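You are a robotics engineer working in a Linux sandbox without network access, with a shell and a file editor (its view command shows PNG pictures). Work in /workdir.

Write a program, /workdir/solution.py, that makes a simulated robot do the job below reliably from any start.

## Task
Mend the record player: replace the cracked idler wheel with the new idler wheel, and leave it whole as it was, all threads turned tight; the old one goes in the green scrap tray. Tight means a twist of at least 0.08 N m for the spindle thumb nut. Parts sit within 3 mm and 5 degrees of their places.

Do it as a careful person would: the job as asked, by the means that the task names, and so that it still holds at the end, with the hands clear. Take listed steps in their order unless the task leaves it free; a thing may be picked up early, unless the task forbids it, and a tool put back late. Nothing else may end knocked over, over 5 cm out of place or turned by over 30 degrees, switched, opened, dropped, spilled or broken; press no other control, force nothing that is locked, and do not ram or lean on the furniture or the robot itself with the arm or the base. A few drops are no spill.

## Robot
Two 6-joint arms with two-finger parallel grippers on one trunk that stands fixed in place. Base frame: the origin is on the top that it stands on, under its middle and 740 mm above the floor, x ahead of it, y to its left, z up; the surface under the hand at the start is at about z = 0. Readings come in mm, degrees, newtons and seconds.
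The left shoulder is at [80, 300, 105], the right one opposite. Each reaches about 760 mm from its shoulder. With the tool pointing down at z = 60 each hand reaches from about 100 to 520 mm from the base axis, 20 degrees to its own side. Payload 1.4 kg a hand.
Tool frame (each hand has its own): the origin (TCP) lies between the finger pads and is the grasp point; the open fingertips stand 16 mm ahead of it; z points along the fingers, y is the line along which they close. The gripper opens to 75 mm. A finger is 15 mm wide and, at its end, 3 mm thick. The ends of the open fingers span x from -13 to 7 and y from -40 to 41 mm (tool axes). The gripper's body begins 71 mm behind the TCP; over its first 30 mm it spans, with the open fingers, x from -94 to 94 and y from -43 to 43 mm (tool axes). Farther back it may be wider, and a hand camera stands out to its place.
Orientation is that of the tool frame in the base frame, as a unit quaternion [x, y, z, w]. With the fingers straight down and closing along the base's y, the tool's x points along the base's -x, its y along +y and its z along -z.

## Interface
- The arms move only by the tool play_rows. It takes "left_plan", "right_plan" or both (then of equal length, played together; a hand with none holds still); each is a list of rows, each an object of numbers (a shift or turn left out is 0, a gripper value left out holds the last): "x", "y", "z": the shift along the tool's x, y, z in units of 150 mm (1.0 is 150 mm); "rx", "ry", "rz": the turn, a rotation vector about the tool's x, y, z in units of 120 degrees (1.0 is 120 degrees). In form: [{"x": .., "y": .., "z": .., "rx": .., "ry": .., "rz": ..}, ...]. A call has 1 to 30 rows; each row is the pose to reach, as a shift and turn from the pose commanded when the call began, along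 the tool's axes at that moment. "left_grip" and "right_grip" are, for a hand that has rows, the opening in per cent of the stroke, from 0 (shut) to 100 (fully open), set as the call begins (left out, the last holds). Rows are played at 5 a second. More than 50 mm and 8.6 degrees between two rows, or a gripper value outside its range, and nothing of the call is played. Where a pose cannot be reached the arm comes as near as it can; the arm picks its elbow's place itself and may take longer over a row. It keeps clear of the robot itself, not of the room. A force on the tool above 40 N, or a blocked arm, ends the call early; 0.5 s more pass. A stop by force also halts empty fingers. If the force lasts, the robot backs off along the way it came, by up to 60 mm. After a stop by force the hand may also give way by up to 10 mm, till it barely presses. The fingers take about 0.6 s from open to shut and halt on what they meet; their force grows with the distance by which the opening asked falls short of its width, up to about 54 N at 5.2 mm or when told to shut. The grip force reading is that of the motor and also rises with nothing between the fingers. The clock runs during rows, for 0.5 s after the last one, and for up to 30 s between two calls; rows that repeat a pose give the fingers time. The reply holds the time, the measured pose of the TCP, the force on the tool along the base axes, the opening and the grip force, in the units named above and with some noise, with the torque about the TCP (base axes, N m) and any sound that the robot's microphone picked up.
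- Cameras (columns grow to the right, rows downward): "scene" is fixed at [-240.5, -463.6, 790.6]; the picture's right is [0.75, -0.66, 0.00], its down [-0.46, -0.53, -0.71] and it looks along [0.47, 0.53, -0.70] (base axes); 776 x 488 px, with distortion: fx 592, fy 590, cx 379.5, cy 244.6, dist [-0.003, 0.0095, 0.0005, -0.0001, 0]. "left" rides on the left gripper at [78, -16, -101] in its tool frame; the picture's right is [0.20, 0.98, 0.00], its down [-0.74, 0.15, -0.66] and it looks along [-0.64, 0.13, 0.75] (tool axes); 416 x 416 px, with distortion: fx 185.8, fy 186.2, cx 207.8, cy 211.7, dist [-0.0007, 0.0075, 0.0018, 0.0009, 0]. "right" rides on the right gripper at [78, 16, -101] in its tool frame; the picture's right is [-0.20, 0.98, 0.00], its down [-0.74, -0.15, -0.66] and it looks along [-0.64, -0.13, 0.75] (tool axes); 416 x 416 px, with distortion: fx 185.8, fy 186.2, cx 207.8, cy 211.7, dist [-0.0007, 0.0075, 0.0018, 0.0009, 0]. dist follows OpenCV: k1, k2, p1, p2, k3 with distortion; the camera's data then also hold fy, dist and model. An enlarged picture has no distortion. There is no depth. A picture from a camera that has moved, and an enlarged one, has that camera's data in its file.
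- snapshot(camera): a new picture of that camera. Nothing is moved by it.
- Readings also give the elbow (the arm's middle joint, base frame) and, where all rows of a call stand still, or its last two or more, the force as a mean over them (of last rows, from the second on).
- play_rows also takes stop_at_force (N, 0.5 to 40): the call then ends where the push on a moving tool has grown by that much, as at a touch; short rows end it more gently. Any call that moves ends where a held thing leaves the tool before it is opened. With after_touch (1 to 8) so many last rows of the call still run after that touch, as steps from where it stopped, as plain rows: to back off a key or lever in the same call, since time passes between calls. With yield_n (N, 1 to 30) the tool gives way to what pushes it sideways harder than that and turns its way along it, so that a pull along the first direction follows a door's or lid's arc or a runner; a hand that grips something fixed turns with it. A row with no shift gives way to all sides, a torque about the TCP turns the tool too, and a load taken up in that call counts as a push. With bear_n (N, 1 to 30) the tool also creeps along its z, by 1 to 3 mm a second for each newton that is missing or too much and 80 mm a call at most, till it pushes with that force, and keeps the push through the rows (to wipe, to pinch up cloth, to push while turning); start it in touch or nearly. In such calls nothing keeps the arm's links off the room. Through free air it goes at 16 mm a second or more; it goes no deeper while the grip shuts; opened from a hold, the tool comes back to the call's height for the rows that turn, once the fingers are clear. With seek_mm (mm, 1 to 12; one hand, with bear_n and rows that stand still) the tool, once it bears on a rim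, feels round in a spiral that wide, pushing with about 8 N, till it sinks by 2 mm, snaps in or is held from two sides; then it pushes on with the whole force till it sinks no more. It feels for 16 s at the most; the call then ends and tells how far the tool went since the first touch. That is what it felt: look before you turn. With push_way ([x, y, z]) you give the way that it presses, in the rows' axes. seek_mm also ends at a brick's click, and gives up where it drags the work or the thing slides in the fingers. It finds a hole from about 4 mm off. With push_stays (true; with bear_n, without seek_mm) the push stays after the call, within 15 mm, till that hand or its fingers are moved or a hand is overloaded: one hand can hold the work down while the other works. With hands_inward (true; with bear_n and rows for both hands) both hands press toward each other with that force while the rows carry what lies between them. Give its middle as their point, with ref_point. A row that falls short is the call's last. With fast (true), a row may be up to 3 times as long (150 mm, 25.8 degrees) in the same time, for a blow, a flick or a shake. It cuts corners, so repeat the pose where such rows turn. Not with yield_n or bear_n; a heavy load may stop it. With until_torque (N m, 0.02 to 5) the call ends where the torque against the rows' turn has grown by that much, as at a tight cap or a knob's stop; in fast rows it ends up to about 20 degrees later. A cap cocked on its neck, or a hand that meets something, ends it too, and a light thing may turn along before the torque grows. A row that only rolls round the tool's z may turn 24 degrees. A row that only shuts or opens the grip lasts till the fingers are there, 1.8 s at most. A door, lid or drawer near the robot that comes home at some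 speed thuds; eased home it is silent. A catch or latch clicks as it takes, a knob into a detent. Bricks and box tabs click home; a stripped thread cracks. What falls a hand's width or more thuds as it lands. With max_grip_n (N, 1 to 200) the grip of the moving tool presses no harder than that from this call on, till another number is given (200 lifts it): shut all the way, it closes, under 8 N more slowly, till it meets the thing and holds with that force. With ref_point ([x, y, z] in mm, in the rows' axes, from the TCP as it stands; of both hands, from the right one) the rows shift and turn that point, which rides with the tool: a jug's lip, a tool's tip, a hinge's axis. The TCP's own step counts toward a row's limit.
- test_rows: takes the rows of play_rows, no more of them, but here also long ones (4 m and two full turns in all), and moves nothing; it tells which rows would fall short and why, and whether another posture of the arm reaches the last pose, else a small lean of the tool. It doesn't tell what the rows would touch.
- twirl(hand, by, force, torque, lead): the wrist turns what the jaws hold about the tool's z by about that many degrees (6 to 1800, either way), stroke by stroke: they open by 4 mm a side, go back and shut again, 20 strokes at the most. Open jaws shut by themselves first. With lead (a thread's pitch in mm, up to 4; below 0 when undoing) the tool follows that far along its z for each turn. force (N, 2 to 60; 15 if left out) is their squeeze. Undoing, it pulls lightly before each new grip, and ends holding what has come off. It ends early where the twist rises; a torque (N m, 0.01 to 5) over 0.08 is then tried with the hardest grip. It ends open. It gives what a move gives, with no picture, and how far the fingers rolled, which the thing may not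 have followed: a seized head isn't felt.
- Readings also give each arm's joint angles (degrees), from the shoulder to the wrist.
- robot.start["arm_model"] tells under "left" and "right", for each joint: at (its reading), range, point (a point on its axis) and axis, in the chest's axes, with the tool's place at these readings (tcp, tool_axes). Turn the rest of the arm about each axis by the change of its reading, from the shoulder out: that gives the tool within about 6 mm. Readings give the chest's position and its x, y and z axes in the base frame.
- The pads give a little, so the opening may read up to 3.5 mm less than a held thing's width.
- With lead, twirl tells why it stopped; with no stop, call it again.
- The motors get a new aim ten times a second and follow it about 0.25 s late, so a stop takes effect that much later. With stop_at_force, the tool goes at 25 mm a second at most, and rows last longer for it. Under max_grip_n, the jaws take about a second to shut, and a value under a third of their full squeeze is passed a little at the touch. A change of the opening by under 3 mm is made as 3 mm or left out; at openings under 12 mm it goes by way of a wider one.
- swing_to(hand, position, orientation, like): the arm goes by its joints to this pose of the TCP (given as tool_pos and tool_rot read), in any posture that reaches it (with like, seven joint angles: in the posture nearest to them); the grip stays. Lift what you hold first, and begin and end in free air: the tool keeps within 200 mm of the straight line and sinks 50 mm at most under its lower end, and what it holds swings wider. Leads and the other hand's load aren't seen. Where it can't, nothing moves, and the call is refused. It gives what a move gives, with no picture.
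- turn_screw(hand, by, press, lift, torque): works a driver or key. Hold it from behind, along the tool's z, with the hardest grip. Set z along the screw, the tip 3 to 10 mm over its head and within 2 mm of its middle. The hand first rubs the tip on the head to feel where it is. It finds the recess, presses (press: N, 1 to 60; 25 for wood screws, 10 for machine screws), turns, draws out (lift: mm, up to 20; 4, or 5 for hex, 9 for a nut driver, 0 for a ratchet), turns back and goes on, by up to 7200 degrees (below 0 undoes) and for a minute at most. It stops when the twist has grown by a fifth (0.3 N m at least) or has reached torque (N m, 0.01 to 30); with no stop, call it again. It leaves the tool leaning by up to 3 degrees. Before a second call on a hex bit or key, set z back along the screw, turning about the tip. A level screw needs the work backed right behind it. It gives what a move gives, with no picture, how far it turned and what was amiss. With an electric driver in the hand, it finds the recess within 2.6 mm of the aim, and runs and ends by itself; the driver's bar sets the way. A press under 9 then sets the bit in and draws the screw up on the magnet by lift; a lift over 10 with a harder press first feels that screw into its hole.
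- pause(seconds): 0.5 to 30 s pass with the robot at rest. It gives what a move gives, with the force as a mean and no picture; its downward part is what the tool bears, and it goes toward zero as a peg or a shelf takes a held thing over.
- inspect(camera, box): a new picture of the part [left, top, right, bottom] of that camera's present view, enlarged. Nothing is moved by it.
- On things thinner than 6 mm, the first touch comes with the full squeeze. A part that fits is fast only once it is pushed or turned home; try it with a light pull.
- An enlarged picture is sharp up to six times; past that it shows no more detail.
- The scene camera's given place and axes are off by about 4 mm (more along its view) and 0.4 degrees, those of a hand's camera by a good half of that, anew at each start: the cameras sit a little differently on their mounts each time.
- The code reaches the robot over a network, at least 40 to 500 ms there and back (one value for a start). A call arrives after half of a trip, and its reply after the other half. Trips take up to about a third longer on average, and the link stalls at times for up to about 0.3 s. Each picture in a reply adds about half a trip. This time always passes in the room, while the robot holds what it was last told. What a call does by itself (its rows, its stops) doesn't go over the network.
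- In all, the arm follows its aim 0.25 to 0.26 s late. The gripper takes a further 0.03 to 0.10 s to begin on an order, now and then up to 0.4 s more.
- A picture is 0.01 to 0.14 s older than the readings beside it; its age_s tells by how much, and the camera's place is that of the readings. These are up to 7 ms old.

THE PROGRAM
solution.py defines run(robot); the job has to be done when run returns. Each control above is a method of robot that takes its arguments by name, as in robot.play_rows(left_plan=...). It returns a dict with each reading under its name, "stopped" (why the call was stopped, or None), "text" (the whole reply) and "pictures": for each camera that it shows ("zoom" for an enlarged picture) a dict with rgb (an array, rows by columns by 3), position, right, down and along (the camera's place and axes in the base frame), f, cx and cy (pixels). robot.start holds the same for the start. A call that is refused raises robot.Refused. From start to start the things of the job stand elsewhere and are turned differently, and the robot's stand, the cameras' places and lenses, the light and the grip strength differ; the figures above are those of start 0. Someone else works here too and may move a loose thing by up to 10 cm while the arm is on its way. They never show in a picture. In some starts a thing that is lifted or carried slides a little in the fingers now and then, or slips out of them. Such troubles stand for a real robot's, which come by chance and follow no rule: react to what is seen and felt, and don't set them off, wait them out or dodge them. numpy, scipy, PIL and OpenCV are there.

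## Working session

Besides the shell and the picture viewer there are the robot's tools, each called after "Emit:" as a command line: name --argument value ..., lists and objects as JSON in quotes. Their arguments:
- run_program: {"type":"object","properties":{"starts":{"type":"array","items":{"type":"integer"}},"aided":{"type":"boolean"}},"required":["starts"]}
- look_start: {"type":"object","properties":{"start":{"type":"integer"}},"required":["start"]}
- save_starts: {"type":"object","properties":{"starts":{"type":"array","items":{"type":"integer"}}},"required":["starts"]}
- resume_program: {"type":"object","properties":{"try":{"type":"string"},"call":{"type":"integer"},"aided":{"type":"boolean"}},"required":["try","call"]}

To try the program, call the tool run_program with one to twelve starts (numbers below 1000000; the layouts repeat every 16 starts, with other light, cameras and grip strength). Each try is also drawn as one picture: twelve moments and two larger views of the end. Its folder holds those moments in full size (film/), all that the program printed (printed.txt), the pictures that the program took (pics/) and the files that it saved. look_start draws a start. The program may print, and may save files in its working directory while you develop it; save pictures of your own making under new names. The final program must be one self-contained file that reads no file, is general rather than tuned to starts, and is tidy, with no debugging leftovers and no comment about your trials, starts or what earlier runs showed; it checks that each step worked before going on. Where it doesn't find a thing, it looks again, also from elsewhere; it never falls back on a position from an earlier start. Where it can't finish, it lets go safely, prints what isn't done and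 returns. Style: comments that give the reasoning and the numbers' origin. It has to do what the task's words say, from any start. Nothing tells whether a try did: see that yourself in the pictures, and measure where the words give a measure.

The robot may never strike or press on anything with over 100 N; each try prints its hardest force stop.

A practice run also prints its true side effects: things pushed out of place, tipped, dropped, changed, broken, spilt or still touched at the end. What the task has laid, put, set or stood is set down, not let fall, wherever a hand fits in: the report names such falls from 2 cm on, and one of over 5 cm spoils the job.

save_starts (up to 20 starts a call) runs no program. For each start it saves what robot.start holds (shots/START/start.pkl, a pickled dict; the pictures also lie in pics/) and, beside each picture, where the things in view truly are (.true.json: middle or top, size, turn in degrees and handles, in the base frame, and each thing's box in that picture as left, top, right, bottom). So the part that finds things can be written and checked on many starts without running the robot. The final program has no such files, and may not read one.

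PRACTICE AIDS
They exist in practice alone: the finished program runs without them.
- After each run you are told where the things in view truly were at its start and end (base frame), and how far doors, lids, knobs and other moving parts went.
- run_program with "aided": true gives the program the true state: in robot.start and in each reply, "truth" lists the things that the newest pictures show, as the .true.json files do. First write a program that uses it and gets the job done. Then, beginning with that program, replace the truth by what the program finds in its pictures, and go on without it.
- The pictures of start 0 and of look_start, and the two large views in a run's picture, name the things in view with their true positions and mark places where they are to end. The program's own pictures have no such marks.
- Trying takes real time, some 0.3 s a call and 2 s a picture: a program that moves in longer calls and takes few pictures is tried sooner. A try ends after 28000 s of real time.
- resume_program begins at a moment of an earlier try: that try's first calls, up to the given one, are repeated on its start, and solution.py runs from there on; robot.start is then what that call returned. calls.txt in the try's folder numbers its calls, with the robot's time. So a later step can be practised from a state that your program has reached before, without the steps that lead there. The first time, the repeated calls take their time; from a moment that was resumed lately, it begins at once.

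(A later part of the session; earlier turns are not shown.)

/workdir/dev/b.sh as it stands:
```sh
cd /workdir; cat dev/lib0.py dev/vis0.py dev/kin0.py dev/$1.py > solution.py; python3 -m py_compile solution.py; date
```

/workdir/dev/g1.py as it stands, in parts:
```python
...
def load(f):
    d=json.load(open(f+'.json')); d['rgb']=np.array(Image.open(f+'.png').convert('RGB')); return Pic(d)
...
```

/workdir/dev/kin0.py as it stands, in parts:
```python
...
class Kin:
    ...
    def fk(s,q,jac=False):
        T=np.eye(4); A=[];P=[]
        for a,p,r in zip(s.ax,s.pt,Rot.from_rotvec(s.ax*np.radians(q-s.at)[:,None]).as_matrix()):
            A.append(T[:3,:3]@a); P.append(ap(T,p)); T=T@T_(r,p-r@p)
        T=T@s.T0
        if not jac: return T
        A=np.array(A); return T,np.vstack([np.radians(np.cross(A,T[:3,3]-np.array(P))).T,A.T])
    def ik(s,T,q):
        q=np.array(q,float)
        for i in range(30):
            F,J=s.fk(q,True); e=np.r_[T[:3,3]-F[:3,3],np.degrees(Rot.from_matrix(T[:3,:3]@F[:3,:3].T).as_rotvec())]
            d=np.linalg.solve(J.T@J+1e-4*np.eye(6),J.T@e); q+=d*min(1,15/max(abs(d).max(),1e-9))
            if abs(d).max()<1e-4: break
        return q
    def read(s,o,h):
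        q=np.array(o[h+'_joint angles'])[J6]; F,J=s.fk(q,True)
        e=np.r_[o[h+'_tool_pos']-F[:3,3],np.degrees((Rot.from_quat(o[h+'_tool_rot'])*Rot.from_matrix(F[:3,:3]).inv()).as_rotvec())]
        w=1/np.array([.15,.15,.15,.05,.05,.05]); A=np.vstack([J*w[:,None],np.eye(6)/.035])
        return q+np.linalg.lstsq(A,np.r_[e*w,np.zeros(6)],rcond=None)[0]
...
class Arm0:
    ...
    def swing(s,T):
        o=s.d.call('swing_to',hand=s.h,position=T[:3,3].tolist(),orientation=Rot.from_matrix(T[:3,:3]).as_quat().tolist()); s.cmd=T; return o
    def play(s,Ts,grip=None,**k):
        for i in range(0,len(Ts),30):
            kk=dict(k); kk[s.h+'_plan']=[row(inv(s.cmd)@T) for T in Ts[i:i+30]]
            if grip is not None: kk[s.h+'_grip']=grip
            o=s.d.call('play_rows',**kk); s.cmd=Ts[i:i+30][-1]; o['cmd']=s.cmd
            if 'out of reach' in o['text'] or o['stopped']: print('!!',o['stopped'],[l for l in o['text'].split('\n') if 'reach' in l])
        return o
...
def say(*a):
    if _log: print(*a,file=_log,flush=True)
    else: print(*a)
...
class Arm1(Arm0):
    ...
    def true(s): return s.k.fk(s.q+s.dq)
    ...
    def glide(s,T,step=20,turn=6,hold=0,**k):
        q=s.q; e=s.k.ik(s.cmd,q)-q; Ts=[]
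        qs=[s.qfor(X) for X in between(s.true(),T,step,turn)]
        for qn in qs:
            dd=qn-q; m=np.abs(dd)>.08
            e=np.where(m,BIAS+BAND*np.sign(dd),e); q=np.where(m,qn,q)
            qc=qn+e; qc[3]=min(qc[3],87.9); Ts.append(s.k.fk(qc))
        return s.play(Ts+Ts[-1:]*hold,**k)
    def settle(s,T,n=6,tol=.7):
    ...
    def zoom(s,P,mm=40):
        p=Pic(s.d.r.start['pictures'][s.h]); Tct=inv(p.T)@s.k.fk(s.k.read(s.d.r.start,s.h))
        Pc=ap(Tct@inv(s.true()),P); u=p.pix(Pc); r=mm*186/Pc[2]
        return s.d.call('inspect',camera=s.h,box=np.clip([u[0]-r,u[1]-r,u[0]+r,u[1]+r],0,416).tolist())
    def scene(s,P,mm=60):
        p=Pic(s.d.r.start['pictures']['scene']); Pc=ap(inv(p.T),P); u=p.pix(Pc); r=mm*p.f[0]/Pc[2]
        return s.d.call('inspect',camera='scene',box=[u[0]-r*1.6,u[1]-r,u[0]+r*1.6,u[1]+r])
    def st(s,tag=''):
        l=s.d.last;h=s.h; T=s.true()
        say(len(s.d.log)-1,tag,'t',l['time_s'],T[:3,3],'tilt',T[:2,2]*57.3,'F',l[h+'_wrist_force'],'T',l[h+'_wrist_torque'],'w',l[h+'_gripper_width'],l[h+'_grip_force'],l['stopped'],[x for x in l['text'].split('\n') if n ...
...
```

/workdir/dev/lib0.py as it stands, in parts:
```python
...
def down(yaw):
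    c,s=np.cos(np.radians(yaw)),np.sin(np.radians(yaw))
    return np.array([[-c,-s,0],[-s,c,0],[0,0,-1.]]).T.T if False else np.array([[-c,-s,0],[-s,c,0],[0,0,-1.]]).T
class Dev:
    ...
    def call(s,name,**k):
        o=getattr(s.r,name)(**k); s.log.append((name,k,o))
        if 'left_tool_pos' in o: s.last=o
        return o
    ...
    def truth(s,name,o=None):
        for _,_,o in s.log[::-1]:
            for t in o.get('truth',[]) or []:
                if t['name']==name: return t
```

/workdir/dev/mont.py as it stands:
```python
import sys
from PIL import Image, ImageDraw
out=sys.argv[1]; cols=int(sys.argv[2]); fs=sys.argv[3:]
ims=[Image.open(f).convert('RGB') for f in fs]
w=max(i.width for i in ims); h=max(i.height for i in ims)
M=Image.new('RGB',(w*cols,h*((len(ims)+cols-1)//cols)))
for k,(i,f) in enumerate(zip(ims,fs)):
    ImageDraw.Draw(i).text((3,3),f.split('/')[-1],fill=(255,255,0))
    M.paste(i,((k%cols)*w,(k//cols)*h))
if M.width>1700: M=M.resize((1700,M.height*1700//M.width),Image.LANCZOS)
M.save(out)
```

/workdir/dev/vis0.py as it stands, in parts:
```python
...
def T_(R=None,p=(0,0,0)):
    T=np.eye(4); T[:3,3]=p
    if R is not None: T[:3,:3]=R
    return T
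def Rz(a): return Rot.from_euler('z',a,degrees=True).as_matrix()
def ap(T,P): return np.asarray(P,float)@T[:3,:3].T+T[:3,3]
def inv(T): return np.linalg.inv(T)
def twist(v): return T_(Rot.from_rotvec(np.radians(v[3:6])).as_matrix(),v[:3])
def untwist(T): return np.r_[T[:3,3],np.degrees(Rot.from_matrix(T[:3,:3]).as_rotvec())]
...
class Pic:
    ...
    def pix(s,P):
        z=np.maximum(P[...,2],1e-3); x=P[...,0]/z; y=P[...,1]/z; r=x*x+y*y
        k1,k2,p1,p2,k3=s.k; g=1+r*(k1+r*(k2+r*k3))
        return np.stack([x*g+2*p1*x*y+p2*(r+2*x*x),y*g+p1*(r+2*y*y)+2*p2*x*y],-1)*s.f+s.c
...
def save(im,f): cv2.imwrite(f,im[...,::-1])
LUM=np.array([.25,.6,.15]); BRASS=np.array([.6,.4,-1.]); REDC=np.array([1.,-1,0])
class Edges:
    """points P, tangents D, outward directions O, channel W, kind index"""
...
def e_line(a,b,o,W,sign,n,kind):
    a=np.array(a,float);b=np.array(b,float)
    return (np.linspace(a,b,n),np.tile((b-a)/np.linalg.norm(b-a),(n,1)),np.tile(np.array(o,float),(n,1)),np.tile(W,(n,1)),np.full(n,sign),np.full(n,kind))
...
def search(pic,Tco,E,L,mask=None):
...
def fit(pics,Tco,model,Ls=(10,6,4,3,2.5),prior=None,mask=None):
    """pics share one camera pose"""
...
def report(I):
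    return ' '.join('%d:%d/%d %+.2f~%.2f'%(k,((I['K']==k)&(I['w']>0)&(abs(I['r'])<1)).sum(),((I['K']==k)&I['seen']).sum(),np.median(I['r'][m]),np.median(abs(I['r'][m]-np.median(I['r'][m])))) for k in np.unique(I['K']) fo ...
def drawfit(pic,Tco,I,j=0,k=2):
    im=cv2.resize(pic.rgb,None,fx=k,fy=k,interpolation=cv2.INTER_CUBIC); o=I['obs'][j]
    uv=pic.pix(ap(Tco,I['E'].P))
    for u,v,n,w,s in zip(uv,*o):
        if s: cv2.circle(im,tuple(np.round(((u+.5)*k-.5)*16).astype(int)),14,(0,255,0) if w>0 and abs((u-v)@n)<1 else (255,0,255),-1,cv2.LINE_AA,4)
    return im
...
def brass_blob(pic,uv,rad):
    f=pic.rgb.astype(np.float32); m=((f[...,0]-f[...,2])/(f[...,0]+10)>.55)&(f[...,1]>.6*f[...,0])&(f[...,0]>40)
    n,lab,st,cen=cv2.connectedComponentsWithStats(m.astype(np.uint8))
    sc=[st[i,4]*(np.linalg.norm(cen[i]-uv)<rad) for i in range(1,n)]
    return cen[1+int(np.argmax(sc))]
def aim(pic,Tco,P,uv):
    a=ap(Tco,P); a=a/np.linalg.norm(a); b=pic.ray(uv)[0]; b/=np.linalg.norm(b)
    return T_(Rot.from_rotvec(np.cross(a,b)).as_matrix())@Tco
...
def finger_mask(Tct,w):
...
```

Emit:
run_program --starts '[0,1,2,4,5,6,7,9]'

```text
start 0: the program ran to its end; ended at 9 s after 11 calls; force stops 0; side effects: none; picture: runs/006_start0/film.png
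truly, at the start (base frame, mm): portable record player middle [259.0, 67.0, 56.0], turned -96.0 degrees; new idler wheel middle [135.0, -215.0, 5.0], turned -92.0 degrees; turntable platter middle [266.0, 98.0, 82.0], turned -96.0 degrees; spindle thumb nut middle [266.0, 98.0, 108.0], turned -96.0 degrees; scrap top [263.0, -175.0, 4.0], turned -90.0 degrees; tent card middle [428.0, -400.0, 25.0], turned -90.0 degrees; green scrap tray middle [263.0, -175.0, 11.0], turned -90.0 degrees; finished oil lamp middle [448.0, -520.0, 111.0], turned -120.0 degrees; shade ring middle [208.0, -390.0, 5.0], turned -70.0 degrees; leaflet middle [521.0, 51.0, 133.0], turned -92.0 degrees
truly, at the end (base frame, mm): portable record player middle [259.0, 67.0, 56.0], turned -96.0 degrees; new idler wheel middle [135.0, -215.0, 5.0], turned -92.0 degrees; turntable platter middle [266.0, 98.0, 82.0], turned -96.0 degrees; spindle thumb nut middle [266.0, 98.0, 108.0], turned -96.0 degrees; scrap top [263.0, -175.0, 4.0], turned -90.0 degrees; green scrap tray middle [263.0, -175.0, 11.0], turned -90.0 degrees; shade ring middle [208.0, -390.0, 5.0], turned -70.0 degrees; tent card middle [428.0, -400.0, 25.0], turned -90.0 degrees; finished oil lamp middle [448.0, -520.0, 111.0], turned -120.0 degrees; leaflet middle [521.0, 51.0, 133.0], turned -92.0 degrees

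start 1: the program ran to its end; ended at 8 s after 11 calls; force stops 0; side effects: none; picture: runs/006_start1/film.png
truly, at the start (base frame, mm): portable record player middle [224.0, 50.0, 56.0], turned -60.0 degrees; new idler wheel middle [36.0, -159.0, 5.0], turned -87.0 degrees; turntable platter middle [211.0, 80.0, 82.0], turned -60.0 degrees; spindle thumb nut middle [211.0, 80.0, 108.0], turned -60.0 degrees; scrap top [263.0, -175.0, 4.0], turned -90.0 degrees; tent card middle [428.0, -400.0, 25.0], turned -90.0 degrees; green scrap tray middle [263.0, -175.0, 11.0], turned -90.0 degrees; finished oil lamp middle [448.0, -520.0, 111.0], turned -120.0 degrees; shade ring middle [208.0, -390.0, 5.0], turned -70.0 degrees; leaflet middle [514.0, -49.0, 133.0], turned -84.0 degrees; china lamp font middle [178.0, -580.0, 48.0], turned -90.0 degrees; lamp burner middle [81.0, -446.0, 20.0], turned 50.0 degrees
truly, at the end (base frame, mm): portable record player middle [224.0, 50.0, 56.0], turned -60.0 degrees; new idler wheel middle [36.0, -159.0, 5.0], turned -87.0 degrees; turntable platter middle [211.0, 80.0, 82.0], turned -60.0 degrees; spindle thumb nut middle [211.0, 80.0, 108.0], turned -60.0 degrees; scrap top [263.0, -175.0, 4.0], turned -90.0 degrees; green scrap tray middle [263.0, -175.0, 11.0], turned -90.0 degrees; shade ring middle [208.0, -390.0, 5.0], turned -70.0 degrees; tent card middle [428.0, -400.0, 25.0], turned -90.0 degrees; finished oil lamp middle [448.0, -520.0, 111.0], turned -120.0 degrees; lamp burner middle [81.0, -446.0, 20.0], turned 50.0 degrees; leaflet middle [514.0, -49.0, 133.0], turned -84.0 degrees; china lamp font middle [178.0, -580.0, 48.0], turned -90.0 degrees

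start 2: the program ran to its end; ended at 10 s after 11 calls; force stops 0; side effects: none; picture: runs/006_start2/film.png
truly, at the start (base frame, mm): portable record player middle [250.0, 95.0, 56.0], turned -82.0 degrees; new idler wheel middle [61.0, -89.0, 5.0], turned -78.0 degrees; turntable platter middle [249.0, 128.0, 82.0], turned -82.0 degrees; spindle thumb nut middle [249.0, 128.0, 108.0], turned -82.0 degrees; scrap top [263.0, -175.0, 4.0], turned -90.0 degrees; tent card middle [428.0, -400.0, 25.0], turned -90.0 degrees; green scrap tray middle [263.0, -175.0, 11.0], turned -90.0 degrees; finished oil lamp middle [448.0, -520.0, 111.0], turned -120.0 degrees; shade ring middle [208.0, -390.0, 5.0], turned -70.0 degrees; leaflet middle [506.0, 64.0, 133.0], turned -85.0 degrees; china lamp font middle [178.0, -580.0, 48.0], turned -90.0 degrees; lamp burner middle [81.0, -446.0, 20.0], turned 50.0 degrees
truly, at the end (base frame, mm): portable record player middle [250.0, 95.0, 56.0], turned -82.0 degrees; new idler wheel middle [61.0, -89.0, 5.0], turned -78.0 degrees; turntable platter middle [249.0, 128.0, 82.0], turned -82.0 degrees; spindle thumb nut middle [249.0, 128.0, 108.0], turned -82.0 degrees; scrap top [263.0, -175.0, 4.0], turned -90.0 degrees; green scrap tray middle [263.0, -175.0, 11.0], turned -90.0 degrees; shade ring middle [208.0, -390.0, 5.0], turned -70.0 degrees; tent card middle [428.0, -400.0, 25.0], turned -90.0 degrees; finished oil lamp middle [448.0, -520.0, 111.0], turned -120.0 degrees; lamp burner middle [81.0, -446.0, 20.0], turned 50.0 degrees; china lamp font middle [178.0, -580.0, 48.0], turned -90.0 degrees; leaflet middle [506.0, 64.0, 133.0], turned -85.0 degrees

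start 4: the program ran to its end; ended at 7 s after 11 calls; force stops 0; side effects: none; picture: runs/006_start4/film.png
truly, at the start (base frame, mm): portable record player middle [249.0, 72.0, 56.0], turned -103.0 degrees; new idler wheel middle [152.0, -244.0, 5.0], turned -78.0 degrees; turntable platter middle [260.0, 103.0, 82.0], turned -103.0 degrees; spindle thumb nut middle [260.0, 103.0, 108.0], turned -103.0 degrees; scrap top [263.0, -175.0, 4.0], turned -90.0 degrees; tent card middle [428.0, -400.0, 25.0], turned -90.0 degrees; green scrap tray middle [263.0, -175.0, 11.0], turned -90.0 degrees; finished oil lamp middle [448.0, -520.0, 111.0], turned -120.0 degrees; shade ring middle [208.0, -390.0, 5.0], turned -70.0 degrees; leaflet middle [501.0, -5.0, 133.0], turned -91.0 degrees; china lamp font middle [178.0, -580.0, 48.0], turned -90.0 degrees; lamp burner middle [81.0, -446.0, 20.0], turned 50.0 degrees
truly, at the end (base frame, mm): portable record player middle [249.0, 72.0, 56.0], turned -103.0 degrees; new idler wheel middle [152.0, -244.0, 5.0], turned -78.0 degrees; turntable platter middle [260.0, 103.0, 82.0], turned -103.0 degrees; scrap top [263.0, -175.0, 4.0], turned -90.0 degrees; green scrap tray middle [263.0, -175.0, 11.0], turned -90.0 degrees; shade ring middle [208.0, -390.0, 5.0], turned -70.0 degrees; tent card middle [428.0, -400.0, 25.0], turned -90.0 degrees; finished oil lamp middle [448.0, -520.0, 111.0], turned -120.0 degrees; lamp burner middle [81.0, -446.0, 20.0], turned 50.0 degrees; china lamp font middle [178.0, -580.0, 48.0], turned -90.0 degrees; leaflet middle [501.0, -5.0, 133.0], turned -91.0 degrees

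start 5: the program ran to its end; ended at 9 s after 11 calls; force stops 0; side effects: none; picture: runs/006_start5/film.png
truly, at the start (base frame, mm): portable record player middle [269.0, 64.0, 56.0], turned -94.0 degrees; new idler wheel middle [143.0, -203.0, 5.0], turned -115.0 degrees; turntable platter middle [275.0, 95.0, 82.0], turned -94.0 degrees; spindle thumb nut middle [275.0, 95.0, 108.0], turned -94.0 degrees; scrap top [263.0, -175.0, 4.0], turned -90.0 degrees; tent card middle [428.0, -400.0, 25.0], turned -90.0 degrees; green scrap tray middle [263.0, -175.0, 11.0], turned -90.0 degrees; finished oil lamp middle [448.0, -520.0, 111.0], turned -120.0 degrees; shade ring middle [208.0, -390.0, 5.0], turned -70.0 degrees; leaflet middle [506.0, -46.0, 133.0], turned -86.0 degrees; china lamp font middle [178.0, -580.0, 48.0], turned -90.0 degrees; lamp burner middle [81.0, -446.0, 20.0], turned 50.0 degrees
truly, at the end (base frame, mm): portable record player middle [269.0, 64.0, 56.0], turned -94.0 degrees; new idler wheel middle [143.0, -203.0, 5.0], turned -115.0 degrees; turntable platter middle [275.0, 95.0, 82.0], turned -94.0 degrees; scrap top [263.0, -175.0, 4.0], turned -90.0 degrees; green scrap tray middle [263.0, -175.0, 11.0], turned -90.0 degrees; shade ring middle [208.0, -390.0, 5.0], turned -70.0 degrees; tent card middle [428.0, -400.0, 25.0], turned -90.0 degrees; finished oil lamp middle [448.0, -520.0, 111.0], turned -120.0 degrees; lamp burner middle [81.0, -446.0, 20.0], turned 50.0 degrees; leaflet middle [506.0, -46.0, 133.0], turned -86.0 degrees; china lamp font middle [178.0, -580.0, 48.0], turned -90.0 degrees

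start 6: the program ran to its end; ended at 8 s after 11 calls; force stops 0; side effects: none; picture: runs/006_start6/film.png
truly, at the start (base frame, mm): portable record player middle [270.0, 41.0, 56.0], turned -77.0 degrees; new idler wheel middle [157.0, -227.0, 5.0], turned -75.0 degrees; turntable platter middle [267.0, 73.0, 82.0], turned -77.0 degrees; spindle thumb nut middle [267.0, 73.0, 108.0], turned -77.0 degrees; scrap top [263.0, -175.0, 4.0], turned -90.0 degrees; tent card middle [428.0, -400.0, 25.0], turned -90.0 degrees; green scrap tray middle [263.0, -175.0, 11.0], turned -90.0 degrees; finished oil lamp middle [448.0, -520.0, 111.0], turned -120.0 degrees; shade ring middle [208.0, -390.0, 5.0], turned -70.0 degrees; leaflet middle [517.0, 42.0, 133.0], turned -90.0 degrees; china lamp font middle [178.0, -580.0, 48.0], turned -90.0 degrees; lamp burner middle [81.0, -446.0, 20.0], turned 50.0 degrees
truly, at the end (base frame, mm): portable record player middle [270.0, 41.0, 56.0], turned -77.0 degrees; new idler wheel middle [157.0, -227.0, 5.0], turned -75.0 degrees; turntable platter middle [267.0, 73.0, 82.0], turned -77.0 degrees; scrap top [263.0, -175.0, 4.0], turned -90.0 degrees; green scrap tray middle [263.0, -175.0, 11.0], turned -90.0 degrees; shade ring middle [208.0, -390.0, 5.0], turned -70.0 degrees; tent card middle [428.0, -400.0, 25.0], turned -90.0 degrees; finished oil lamp middle [448.0, -520.0, 111.0], turned -120.0 degrees; lamp burner middle [81.0, -446.0, 20.0], turned 50.0 degrees; china lamp font middle [178.0, -580.0, 48.0], turned -90.0 degrees; leaflet middle [517.0, 42.0, 133.0], turned -90.0 degrees

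start 7: the program ran to its end; ended at 9 s after 11 calls; force stops 0; side effects: none; picture: runs/006_start7/film.png
truly, at the start (base frame, mm): portable record player middle [248.0, 51.0, 56.0], turned -76.0 degrees; new idler wheel middle [70.0, -85.0, 5.0], turned -66.0 degrees; turntable platter middle [245.0, 83.0, 82.0], turned -76.0 degrees; spindle thumb nut middle [245.0, 83.0, 108.0], turned -76.0 degrees; scrap top [263.0, -175.0, 4.0], turned -90.0 degrees; tent card middle [428.0, -400.0, 25.0], turned -90.0 degrees; green scrap tray middle [263.0, -175.0, 11.0], turned -90.0 degrees; finished oil lamp middle [448.0, -520.0, 111.0], turned -120.0 degrees; leaflet middle [522.0, -99.0, 133.0], turned -94.0 degrees; shade ring middle [208.0, -390.0, 5.0], turned -70.0 degrees; china lamp font middle [178.0, -580.0, 48.0], turned -90.0 degrees; lamp burner middle [81.0, -446.0, 20.0], turned 50.0 degrees
truly, at the end (base frame, mm): portable record player middle [248.0, 51.0, 56.0], turned -76.0 degrees; new idler wheel middle [70.0, -85.0, 5.0], turned -66.0 degrees; turntable platter middle [245.0, 83.0, 82.0], turned -76.0 degrees; spindle thumb nut middle [245.0, 83.0, 108.0], turned -76.0 degrees; scrap top [263.0, -175.0, 4.0], turned -90.0 degrees; green scrap tray middle [263.0, -175.0, 11.0], turned -90.0 degrees; shade ring middle [208.0, -390.0, 5.0], turned -70.0 degrees; tent card middle [428.0, -400.0, 25.0], turned -90.0 degrees; finished oil lamp middle [448.0, -520.0, 111.0], turned -120.0 degrees; lamp burner middle [81.0, -446.0, 20.0], turned 50.0 degrees; leaflet middle [522.0, -99.0, 133.0], turned -94.0 degrees; china lamp font middle [178.0, -580.0, 48.0], turned -90.0 degrees

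start 9: the program ran to its end; ended at 12 s after 11 calls; force stops 0; side effects: none; picture: runs/006_start9/film.png
truly, at the start (base frame, mm): portable record player middle [230.0, 65.0, 56.0], turned -59.0 degrees; new idler wheel middle [142.0, -203.0, 5.0], turned -107.0 degrees; turntable platter middle [217.0, 95.0, 82.0], turned -59.0 degrees; spindle thumb nut middle [217.0, 95.0, 108.0], turned -59.0 degrees; scrap top [263.0, -175.0, 4.0], turned -90.0 degrees; tent card middle [428.0, -400.0, 25.0], turned -90.0 degrees; green scrap tray middle [263.0, -175.0, 11.0], turned -90.0 degrees; finished oil lamp middle [448.0, -520.0, 111.0], turned -120.0 degrees; leaflet middle [522.0, 83.0, 133.0], turned -91.0 degrees; shade ring middle [208.0, -390.0, 5.0], turned -70.0 degrees
truly, at the end (base frame, mm): portable record player middle [230.0, 65.0, 56.0], turned -59.0 degrees; new idler wheel middle [142.0, -203.0, 5.0], turned -107.0 degrees; turntable platter middle [217.0, 95.0, 82.0], turned -59.0 degrees; spindle thumb nut middle [217.0, 95.0, 108.0], turned -59.0 degrees; scrap top [263.0, -175.0, 4.0], turned -90.0 degrees; green scrap tray middle [263.0, -175.0, 11.0], turned -90.0 degrees; shade ring middle [208.0, -390.0, 5.0], turned -70.0 degrees; tent card middle [428.0, -400.0, 25.0], turned -90.0 degrees; finished oil lamp middle [448.0, -520.0, 111.0], turned -120.0 degrees; leaflet middle [522.0, 83.0, 133.0], turned -91.0 degrees
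```

```bash
cd /workdir; python3 dev/mont.py /tmp/a.png 6 $(ls runs/006_start[0124]/pics/*zoom.png)
```

```text
(no output)
```

View /tmp/a.png

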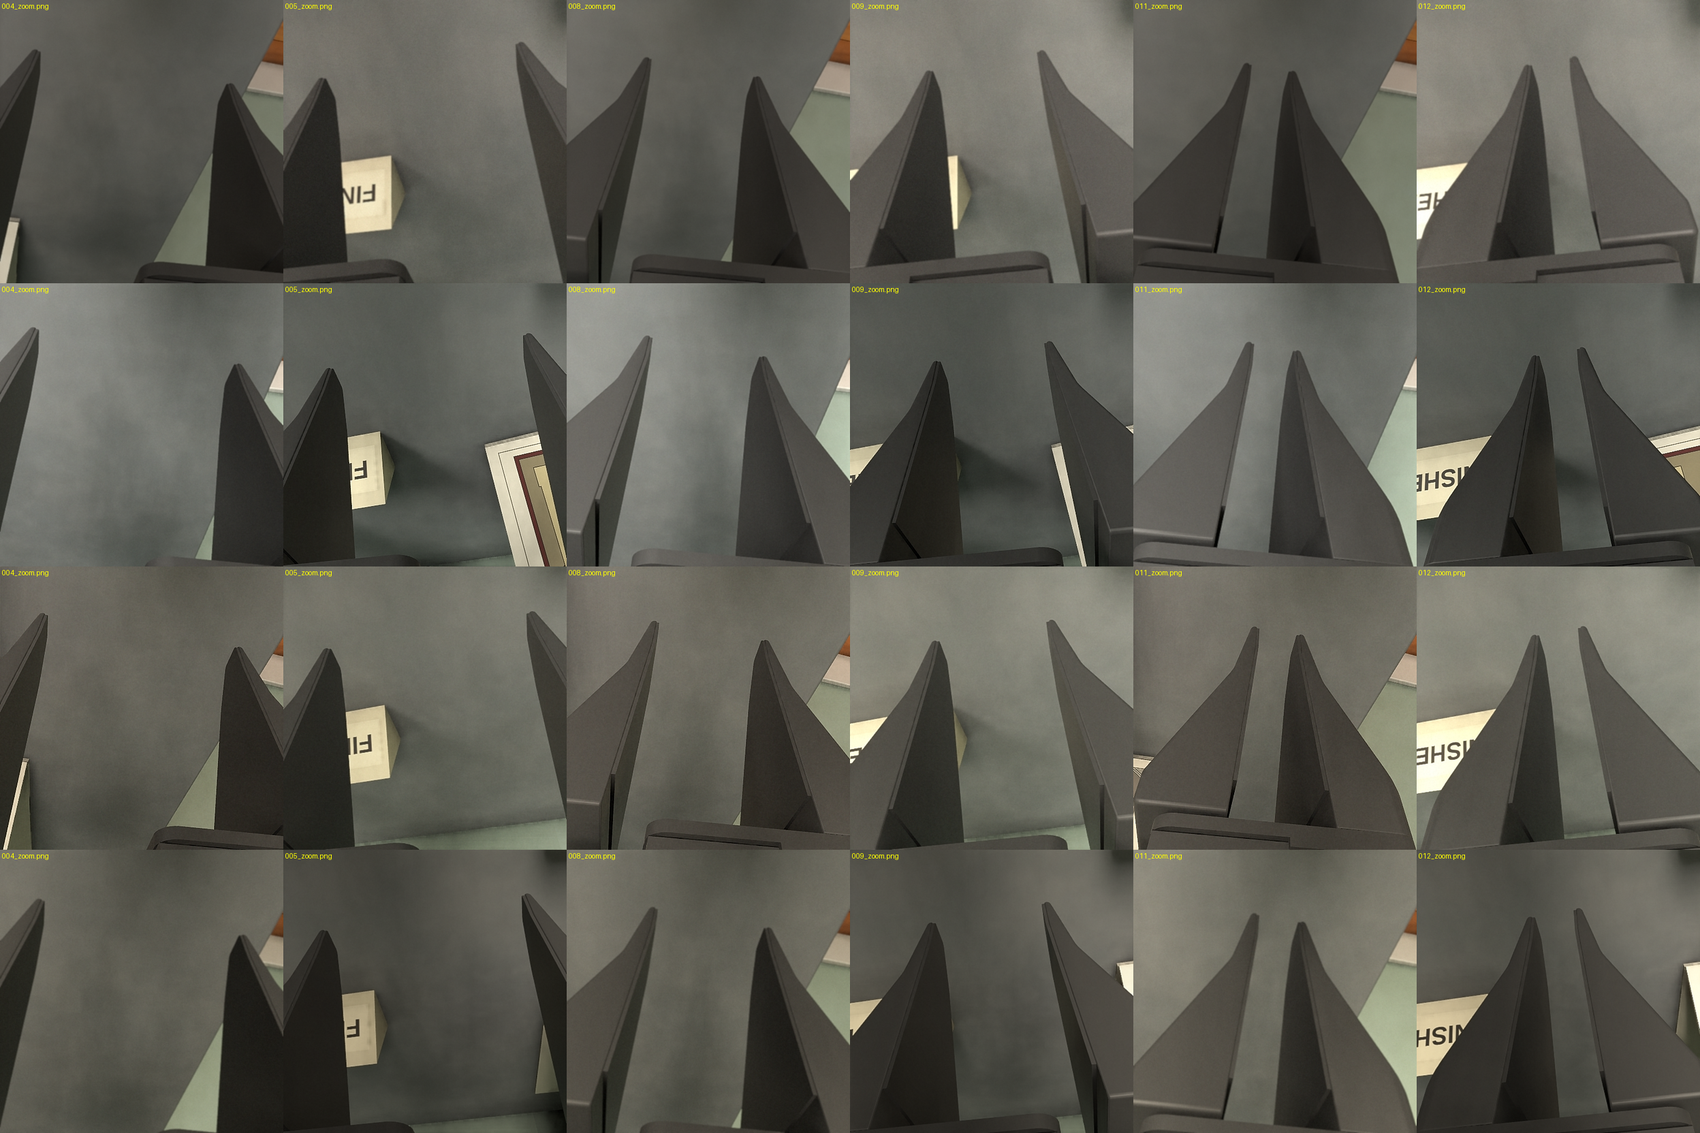

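```bash
cd /workdir; python3 - <<'E'
import cv2,numpy as np
im=cv2.imread('runs/006_start1/pics/008_zoom.png')[50:300,20:380]
im=np.clip((im.astype(float)-20)*1.9,0,255).astype(np.uint8)
im=cv2.resize(im,None,fx=4,fy=4,interpolation=cv2.INTER_CUBIC)
for x in range(20,380,20): cv2.putText(im,str(x),((x-20)*4,12),0,.4,(0,255,255)); cv2.line(im,((x-20)*4+2,14),((x-20)*4+2,24),(0,255,255))
for y in range(60,300,20): cv2.putText(im,str(y),(0,(y-50)*4),0,.4,(0,255,255))
cv2.imwrite('/tmp/a.png',im)
E
```

```text
(no output)
```

View /tmp/a.png

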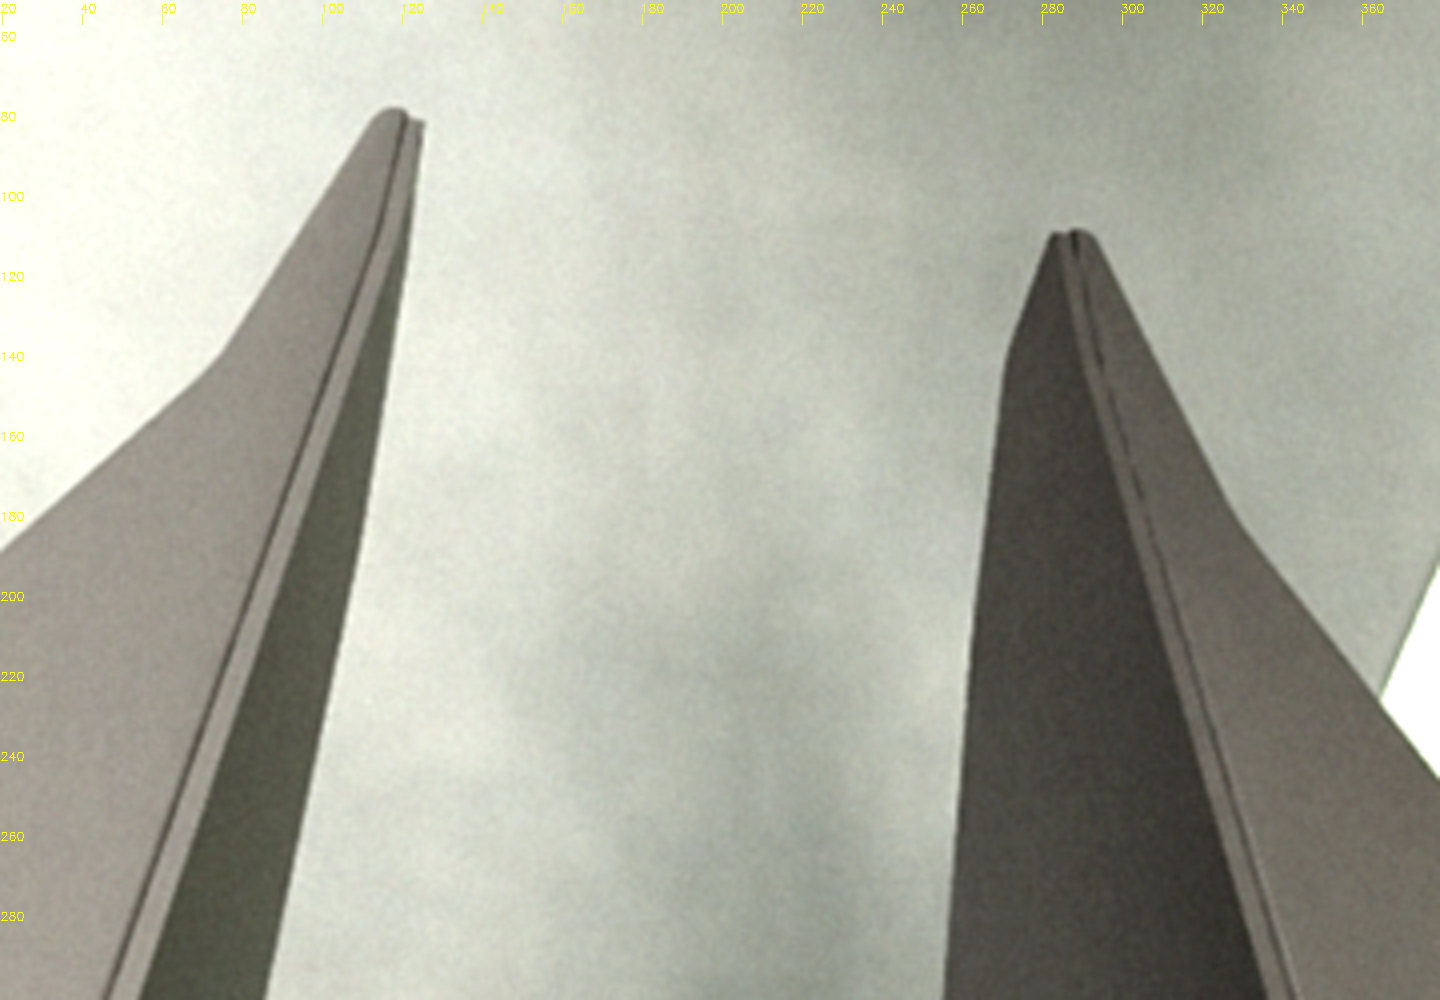

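```bash
cd /workdir; cat > dev/g5.py <<'E'
exec(open('dev/lib0.py').read()+open('dev/vis0.py').read()+open('dev/kin0.py').read())
from scipy.optimize import least_squares
import glob
S=[]
for f in sorted(glob.glob('runs/006_*/log.pkl')):
    log=pickle.load(open(f,'rb')); st=log[0][2]
    for h in ('left','right'):
        k=Kin(st['arm_model'][h],np.array([0,0,105.])); ps=[];Ts=[]
        for n,kw,o in log:
            if 'left_tool_pos' in o: last=o
            if n=='inspect' and kw['camera']==h:
                p=Pic(o['pictures']['zoom']); ps.append((p,last[h+'_gripper_width'])); Ts.append(untwist(inv(k.fk(k.read(last,h)))@p.T))
        S.append(dict(n=f[9:15]+h,h=h,ps=ps,nom=np.mean(Ts,0)))
NOM={h:twist(np.mean([s['nom'] for s in S if s['h']==h],0)) for h in ('left','right')}
for h in NOM: print(h,untwist(NOM[h]),np.std([s['nom'] for s in S if s['h']==h],0),Rot.from_matrix(NOM[h][:3,:3]).as_quat().round(4).tolist())
s=S[2]; p,w=s['ps'][1]; Tct=inv(NOM['left'])
px=np.array([[[125.5,81],[282.5,109]],[[119.5,125],[270.5,141]],[[88,280],[255.5,298]],[[111.5,81.5],[294.5,112]],[[74,141],[329.5,182]],[[20,188],[378,245]]])
def place(V,w,sg): return np.c_[V[:,0],sg*(V[:,1]+w/2),V[:,2]]
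def r0(x):
    V=x[:18].reshape(6,3); T=Tct@T_(p=x[18:]); R=np.stack([p.pix(ap(T,place(V,w,sg))) for sg in (-1,1)],1)-px
    R[2,0]*=.1;R[5,0]*=.1
    return np.r_[R.ravel(),x[18:]*.3,V[:3,1]*5,(V[0]-[7,0,16])*1,(V[3]-[7,3,16])*.5,(V[4,0]-9)*.3,(V[5,0]-11)*.3]
x=least_squares(r0,np.r_[7,0,16,-7,0,16,-40,0,-15,7,3,16,9,8,0,11,18,-12,0,0,0.]).x; V=x[:18].reshape(6,3); print(V,x[18:],r0(x))
SEG=[(0,1,8,(0,-1,0)),(1,2,24,(0,-1,0)),(3,4,16,(0,1,0)),(4,5,14,(0,1,0)),(0,3,3,(0,0,1))]
def model(V,w):
    es=[]
    for sg in (-1,1):
        P=place(V,w,sg)
        for k,(i,j,n,o) in enumerate(SEG):
            t=.3 if k==4 else .12
            es.append(e_line(P[i]+(P[j]-P[i])*t,P[j]+(P[i]-P[j])*t,np.array(o)*[1,sg,1],LUM,-1,n,k))
    return Edges(es)
def observe(s,L): s['obs']=[search(p,inv(NOM[s['h']])@twist(s['m']),model(V,w),L) for p,w in s['ps']]
def resid(s,V,m): 
    T=inv(NOM[s['h']])@twist(m)
    return np.concatenate([((p.pix(ap(T,model(V,w).P))-o[0])*o[1]).sum(1)*np.sqrt(o[2])*(w>30 or .5) for (p,w),o in zip(s['ps'],s['obs'])])
PR=np.array([1.5,1.5,1.5,.15,.15,.15])
for s in S:
    s['m']=np.zeros(6)
    for L in (20,14,8,4):
        observe(s,L); s['m']=least_squares(lambda m:np.r_[resid(s,V,m),m/PR],s['m'],loss='cauchy',f_scale=L/4).x
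for it in range(5):
    H=np.zeros((18,18));g=np.zeros(18)
    for s in S:
        observe(s,3); s['m']=least_squares(lambda m:np.r_[resid(s,V,m),m/PR*.5],s['m'],loss='cauchy',f_scale=.7).x
        r=resid(s,V,s['m']); w_=1/(1+(r/.7)**2)
        Jp=np.stack([(resid(s,V,s['m']+.01*np.eye(6)[k])-r)/.01 for k in range(6)],1)
        Jg=np.stack([(resid(s,V+.01*np.eye(18)[k].reshape(6,3),s['m'])-r)/.01 for k in range(18)],1)
        A=Jp.T@(Jp*w_[:,None])+np.diag(.25/PR**2);B=Jp.T@(Jg*w_[:,None])
        H+=Jg.T@(Jg*w_[:,None])-B.T@np.linalg.solve(A,B); g+=Jg.T@(w_*r)-B.T@np.linalg.solve(A,Jp.T@(w_*r)+.25*s['m']/PR**2)
    V=V-np.linalg.solve(H+np.eye(18)*.3,g).reshape(6,3)
print(V)
for s in S: r=resid(s,V,s['m']); print(s['n'],s['m'],np.median(abs(r)).round(2),(abs(r)>1).mean().round(2))
print(np.mean([s['m'] for s in S],0),np.std([s['m'] for s in S],0))
ims=[]
for s in (S[0],S[3]):
  for (p,w),o in zip(s['ps'],s['obs']): ims.append(drawfit(p,inv(NOM[s['h']])@twist(s['m']),dict(E=model(V,w),obs=[o]),k=1))
save(np.vstack([np.hstack(ims[:3]),np.hstack(ims[3:])]),'/tmp/a.png')
E
python3 dev/g5.py
```

```text
left [  77.93  -16.28 -101.17  -34.3   -27.95   74.67] [0.2  0.46 0.06 0.05 0.04 0.04] [-0.2715, -0.2212, 0.5911, 0.7266]
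right [  78.4    16.36 -100.35  -29.46  -36.23   96.79] [0.4  0.36 0.05 0.04 0.03 0.04] [-0.2211, -0.2719, 0.7262, 0.5916]
[[  7.19   0.04  15.73]
 [ -4.57   0.04  14.86]
 [-28.29   0.01 -18.58]
 [  6.8    3.44  15.45]
 [  8.31   7.42 -12.25]
 [ 10.36  12.88 -31.28]] [ 0.26 -2.14 -4.54] [-0.06  0.09 -0.33 -0.16  1.05 -4.31 -0.69  4.55  0.61 -0.22  0.01  0.03  0.09 -0.88 -0.26  0.86  0.01  0.13  0.06 -0.14  0.15  0.56  0.04 -0.06  0.08 -0.64 -1.36  0.22  0.2   0.04  0.19  0.04 -0.27
 -0.1   0.22 -0.28 -0.21 -0.19]
[[  6.04   0.06  14.44]
 [ -5.7   -0.15  13.26]
 [-30.89   0.74 -15.71]
 [  6.69   2.79  15.1 ]
 [  6.72   7.74 -12.89]
 [  6.83  15.1  -30.72]]
start0left [-3.94 -2.46  2.19  0.07 -0.1  -0.17] 0.14 0.0
start0right [ 1.21 -1.27  1.59  0.06 -0.22 -0.04] 0.14 0.01
start1left [ 1.08 -2.09 -2.45  0.12 -0.02  0.03] 0.2 0.04
start1right [-1.84  1.03  0.32  0.05 -0.13  0.07] 0.2 0.07
start2left [-1.87  0.33  2.08  0.31 -0.01 -0.21] 0.14 0.01
start2right [ 1.43  1.91 -2.26  0.07  0.24 -0.15] 0.17 0.05
start4left [ 0.07  0.02 -3.55 -0.16 -0.27 -0.12] 0.19 0.03
start4right [ 1.8   0.35 -1.4   0.11  0.12 -0.05] 0.19 0.01
start5left [ 1.78  0.53 -0.37  0.    0.    0.  ] 0.13 0.01
start5right [-2.25  0.33  2.99  0.09 -0.06 -0.03] 0.11 0.04
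start6left [ 2.17 -0.92 -1.59  0.27  0.22  0.22] 0.18 0.01
start6right [-0.52  0.5   0.44  0.07  0.02  0.01] 0.19 0.08
start7left [-1.26  2.66  0.71 -0.17 -0.09 -0.1 ] 0.17 0.01
start7right [ 1.67 -0.04  0.6   0.3   0.06 -0.13] 0.14 0.01
start9left [-2.19  1.35 -1.1   0.02 -0.09  0.24] 0.14 0.01
start9right [ 0.43 -1.59  2.29  0.01  0.31  0.28] 0.15 0.01
[-0.14  0.04  0.03  0.08 -0.   -0.01] [1.81 1.37 1.88 0.13 0.16 0.14]
```

View /tmp/a.png

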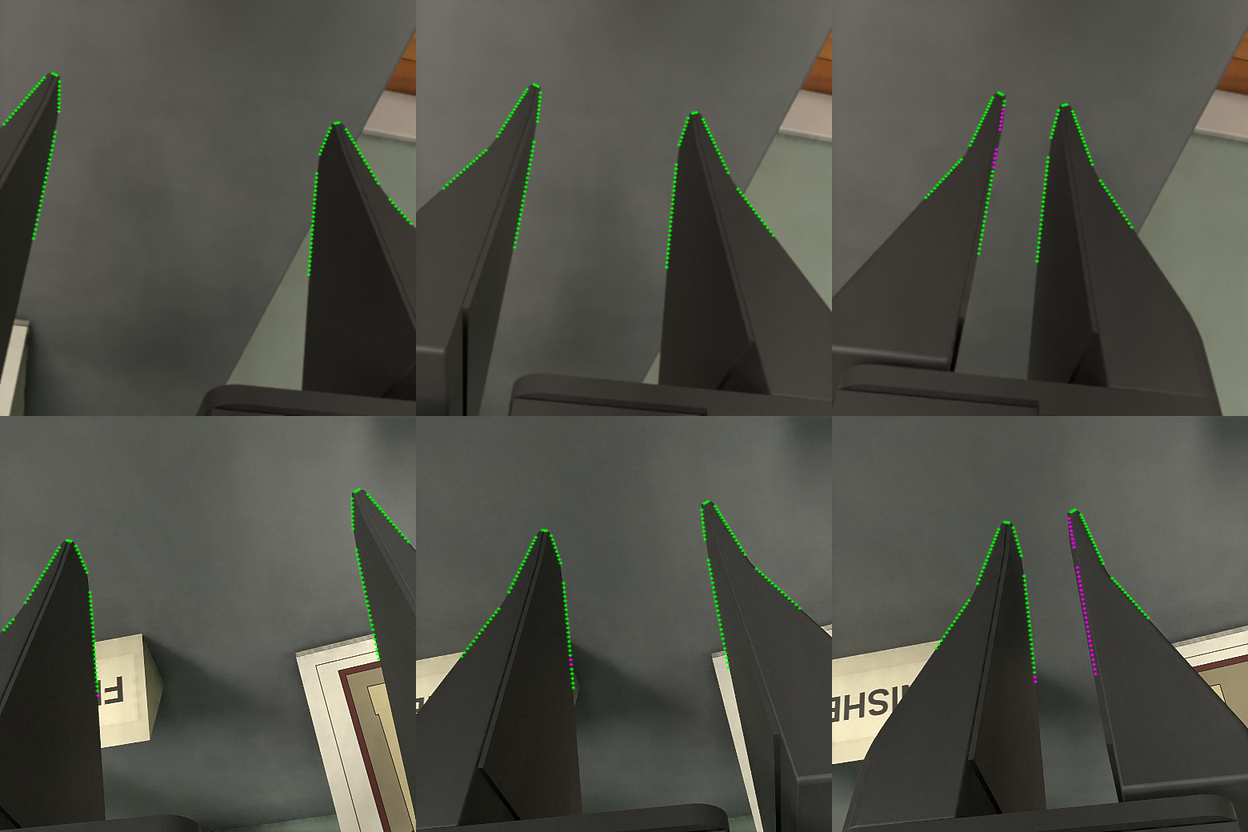

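```bash
cd /workdir; cat >> dev/kin0.py <<'E'
FV=np.array([[6.04,.06,14.44],[-5.7,-.15,13.26],[-30.89,.74,-15.71],[6.69,2.79,15.1],[6.72,7.74,-12.89],[6.83,15.1,-30.72]])+[0,0,.7]
def finger_model(w):
    es=[]
    for sg in (-1,1):
        P=np.c_[FV[:,0],sg*(FV[:,1]+w/2),FV[:,2]]
        for k,(i,j,n,o) in enumerate([(0,1,8,(0,-1,0)),(1,2,24,(0,-1,0)),(3,4,16,(0,1,0)),(4,5,14,(0,1,0)),(0,3,3,(0,0,1))]):
            t=.3 if k==4 else .12
            es.append(e_line(P[i]+(P[j]-P[i])*t,P[j]+(P[i]-P[j])*t,np.array(o)*[1,sg,1],LUM,-1,n,k))
    return Edges(es)
class Arm2(Arm1):
    def calib(s):
        p=Pic(s.d.call('inspect',camera=s.h,box=[133,150,283,300])['pictures']['zoom']); T0=inv(p.T)@s.T
        E=finger_model(s.d.last[s.h+'_gripper_width'])
        s.Tct,I=fit([p],T0,lambda e:E,Ls=(24,18,12,8,4,3,3),prior=[3,3,3,.3,.3,.3]); say('mount',untwist(inv(T0)@s.Tct),report(I))
    def look(s,Tp,model,Ls=(6,4,3,2.5),blob=False):
        o=s.d.call('inspect',camera=s.h,box=[0,0,416,416]); p=Pic(o['pictures']['zoom']); Tct=s.Tct
        Tco=Tct@inv(s.true())@Tp
        if blob: Tco=aim(p,Tco,(0,0,110),brass_blob(p,p.pix(ap(Tco,(0,0,110))),50)); Ls=(14,10)+Ls
        Tco,I=fit([p],Tco,model,Ls=Ls,mask=finger_mask(Tct,s.d.last[s.h+'_gripper_width']))
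        Tt=Tp@inv(Tco)@Tct; say('look',untwist(inv(s.true())@Tt),report(I)); s.dq=s.k.ik(Tt,s.q)-s.q; o['Tco']=Tco; o['Tct']=Tct
        return o
E
cat > dev/e5.py <<'E'
def run(robot):
  d=Dev(robot); h='left'; a=Arm2(d,h)
  try:
    t=d.truth('spindle thumb nut'); c=np.array(t['centre']); Tp=T_(Rz(t['yaw']),(c[0],c[1],0))
    a.swing(T_(down(0),(260,300,150))); a.play([a.cmd]*2,grip=55); a.calib()
    yaw=np.degrees(np.arctan2(c[1]-300,c[0]-60)); R=down(yaw)
    at=lambda z,xy=c,R=R: T_(R,(xy[0],xy[1],z))
    a.glide(at(160),hold=1); a.look(Tp,whole,blob=True)
    a.glide(at(140),hold=1,grip=45); a.look(Tp,whole); a.settle(at(140),n=2)
    a.glide(at(120.5),step=5,hold=1); a.look(Tp,whole); a.settle(at(120.5),n=3); a.st('at nut')
    a.play([a.cmd]*2,grip=0,max_grip_n=25); a.st('shut')
    a.zoom([c[0],c[1],110]); a.scene([c[0],c[1],110])
    for i in range(4):
        o=d.call('twirl',hand=h,by=-720,force=25,lead=-1); a.st('twirl'); a.zoom([c[0],c[1],110]); a.scene([c[0],c[1],110])
        say(d.truth('spindle thumb nut'),a.q)
        if d.last['left_grip_force']>5: break
  finally: d.save()
E
sh dev/b.sh e5
```

```text
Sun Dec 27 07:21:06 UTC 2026
```

Emit:
run_program --starts '[0]' --aided true

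```text
start 0: the program ran to its end; ended at 337 s after 26 calls; force stops 0; side effects: none; picture: runs/007_start0/film.png
truly, at the start (base frame, mm): portable record player middle [259.0, 67.0, 56.0], turned -96.0 degrees; new idler wheel middle [135.0, -215.0, 5.0], turned -92.0 degrees; turntable platter middle [266.0, 98.0, 82.0], turned -96.0 degrees; spindle thumb nut middle [266.0, 98.0, 108.0], turned -96.0 degrees; scrap top [263.0, -175.0, 4.0], turned -90.0 degrees; tent card middle [428.0, -400.0, 25.0], turned -90.0 degrees; green scrap tray middle [263.0, -175.0, 11.0], turned -90.0 degrees; finished oil lamp middle [448.0, -520.0, 111.0], turned -120.0 degrees; shade ring middle [208.0, -390.0, 5.0], turned -70.0 degrees; leaflet middle [521.0, 51.0, 133.0], turned -92.0 degrees
truly, at the end (base frame, mm): portable record player middle [259.0, 67.0, 56.0], turned -96.0 degrees; new idler wheel middle [135.0, -215.0, 5.0], turned -92.0 degrees; turntable platter middle [266.0, 99.0, 82.0], turned -96.0 degrees; spindle thumb nut middle [266.0, 98.0, 112.0], turned 62.0 degrees; scrap top [263.0, -175.0, 4.0], turned -90.0 degrees; tent card middle [428.0, -400.0, 25.0], turned -90.0 degrees; green scrap tray middle [263.0, -175.0, 11.0], turned -90.0 degrees; finished oil lamp middle [448.0, -520.0, 111.0], turned -120.0 degrees; shade ring middle [208.0, -390.0, 5.0], turned -70.0 degrees; leaflet middle [521.0, 51.0, 133.0], turned -92.0 degrees
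```

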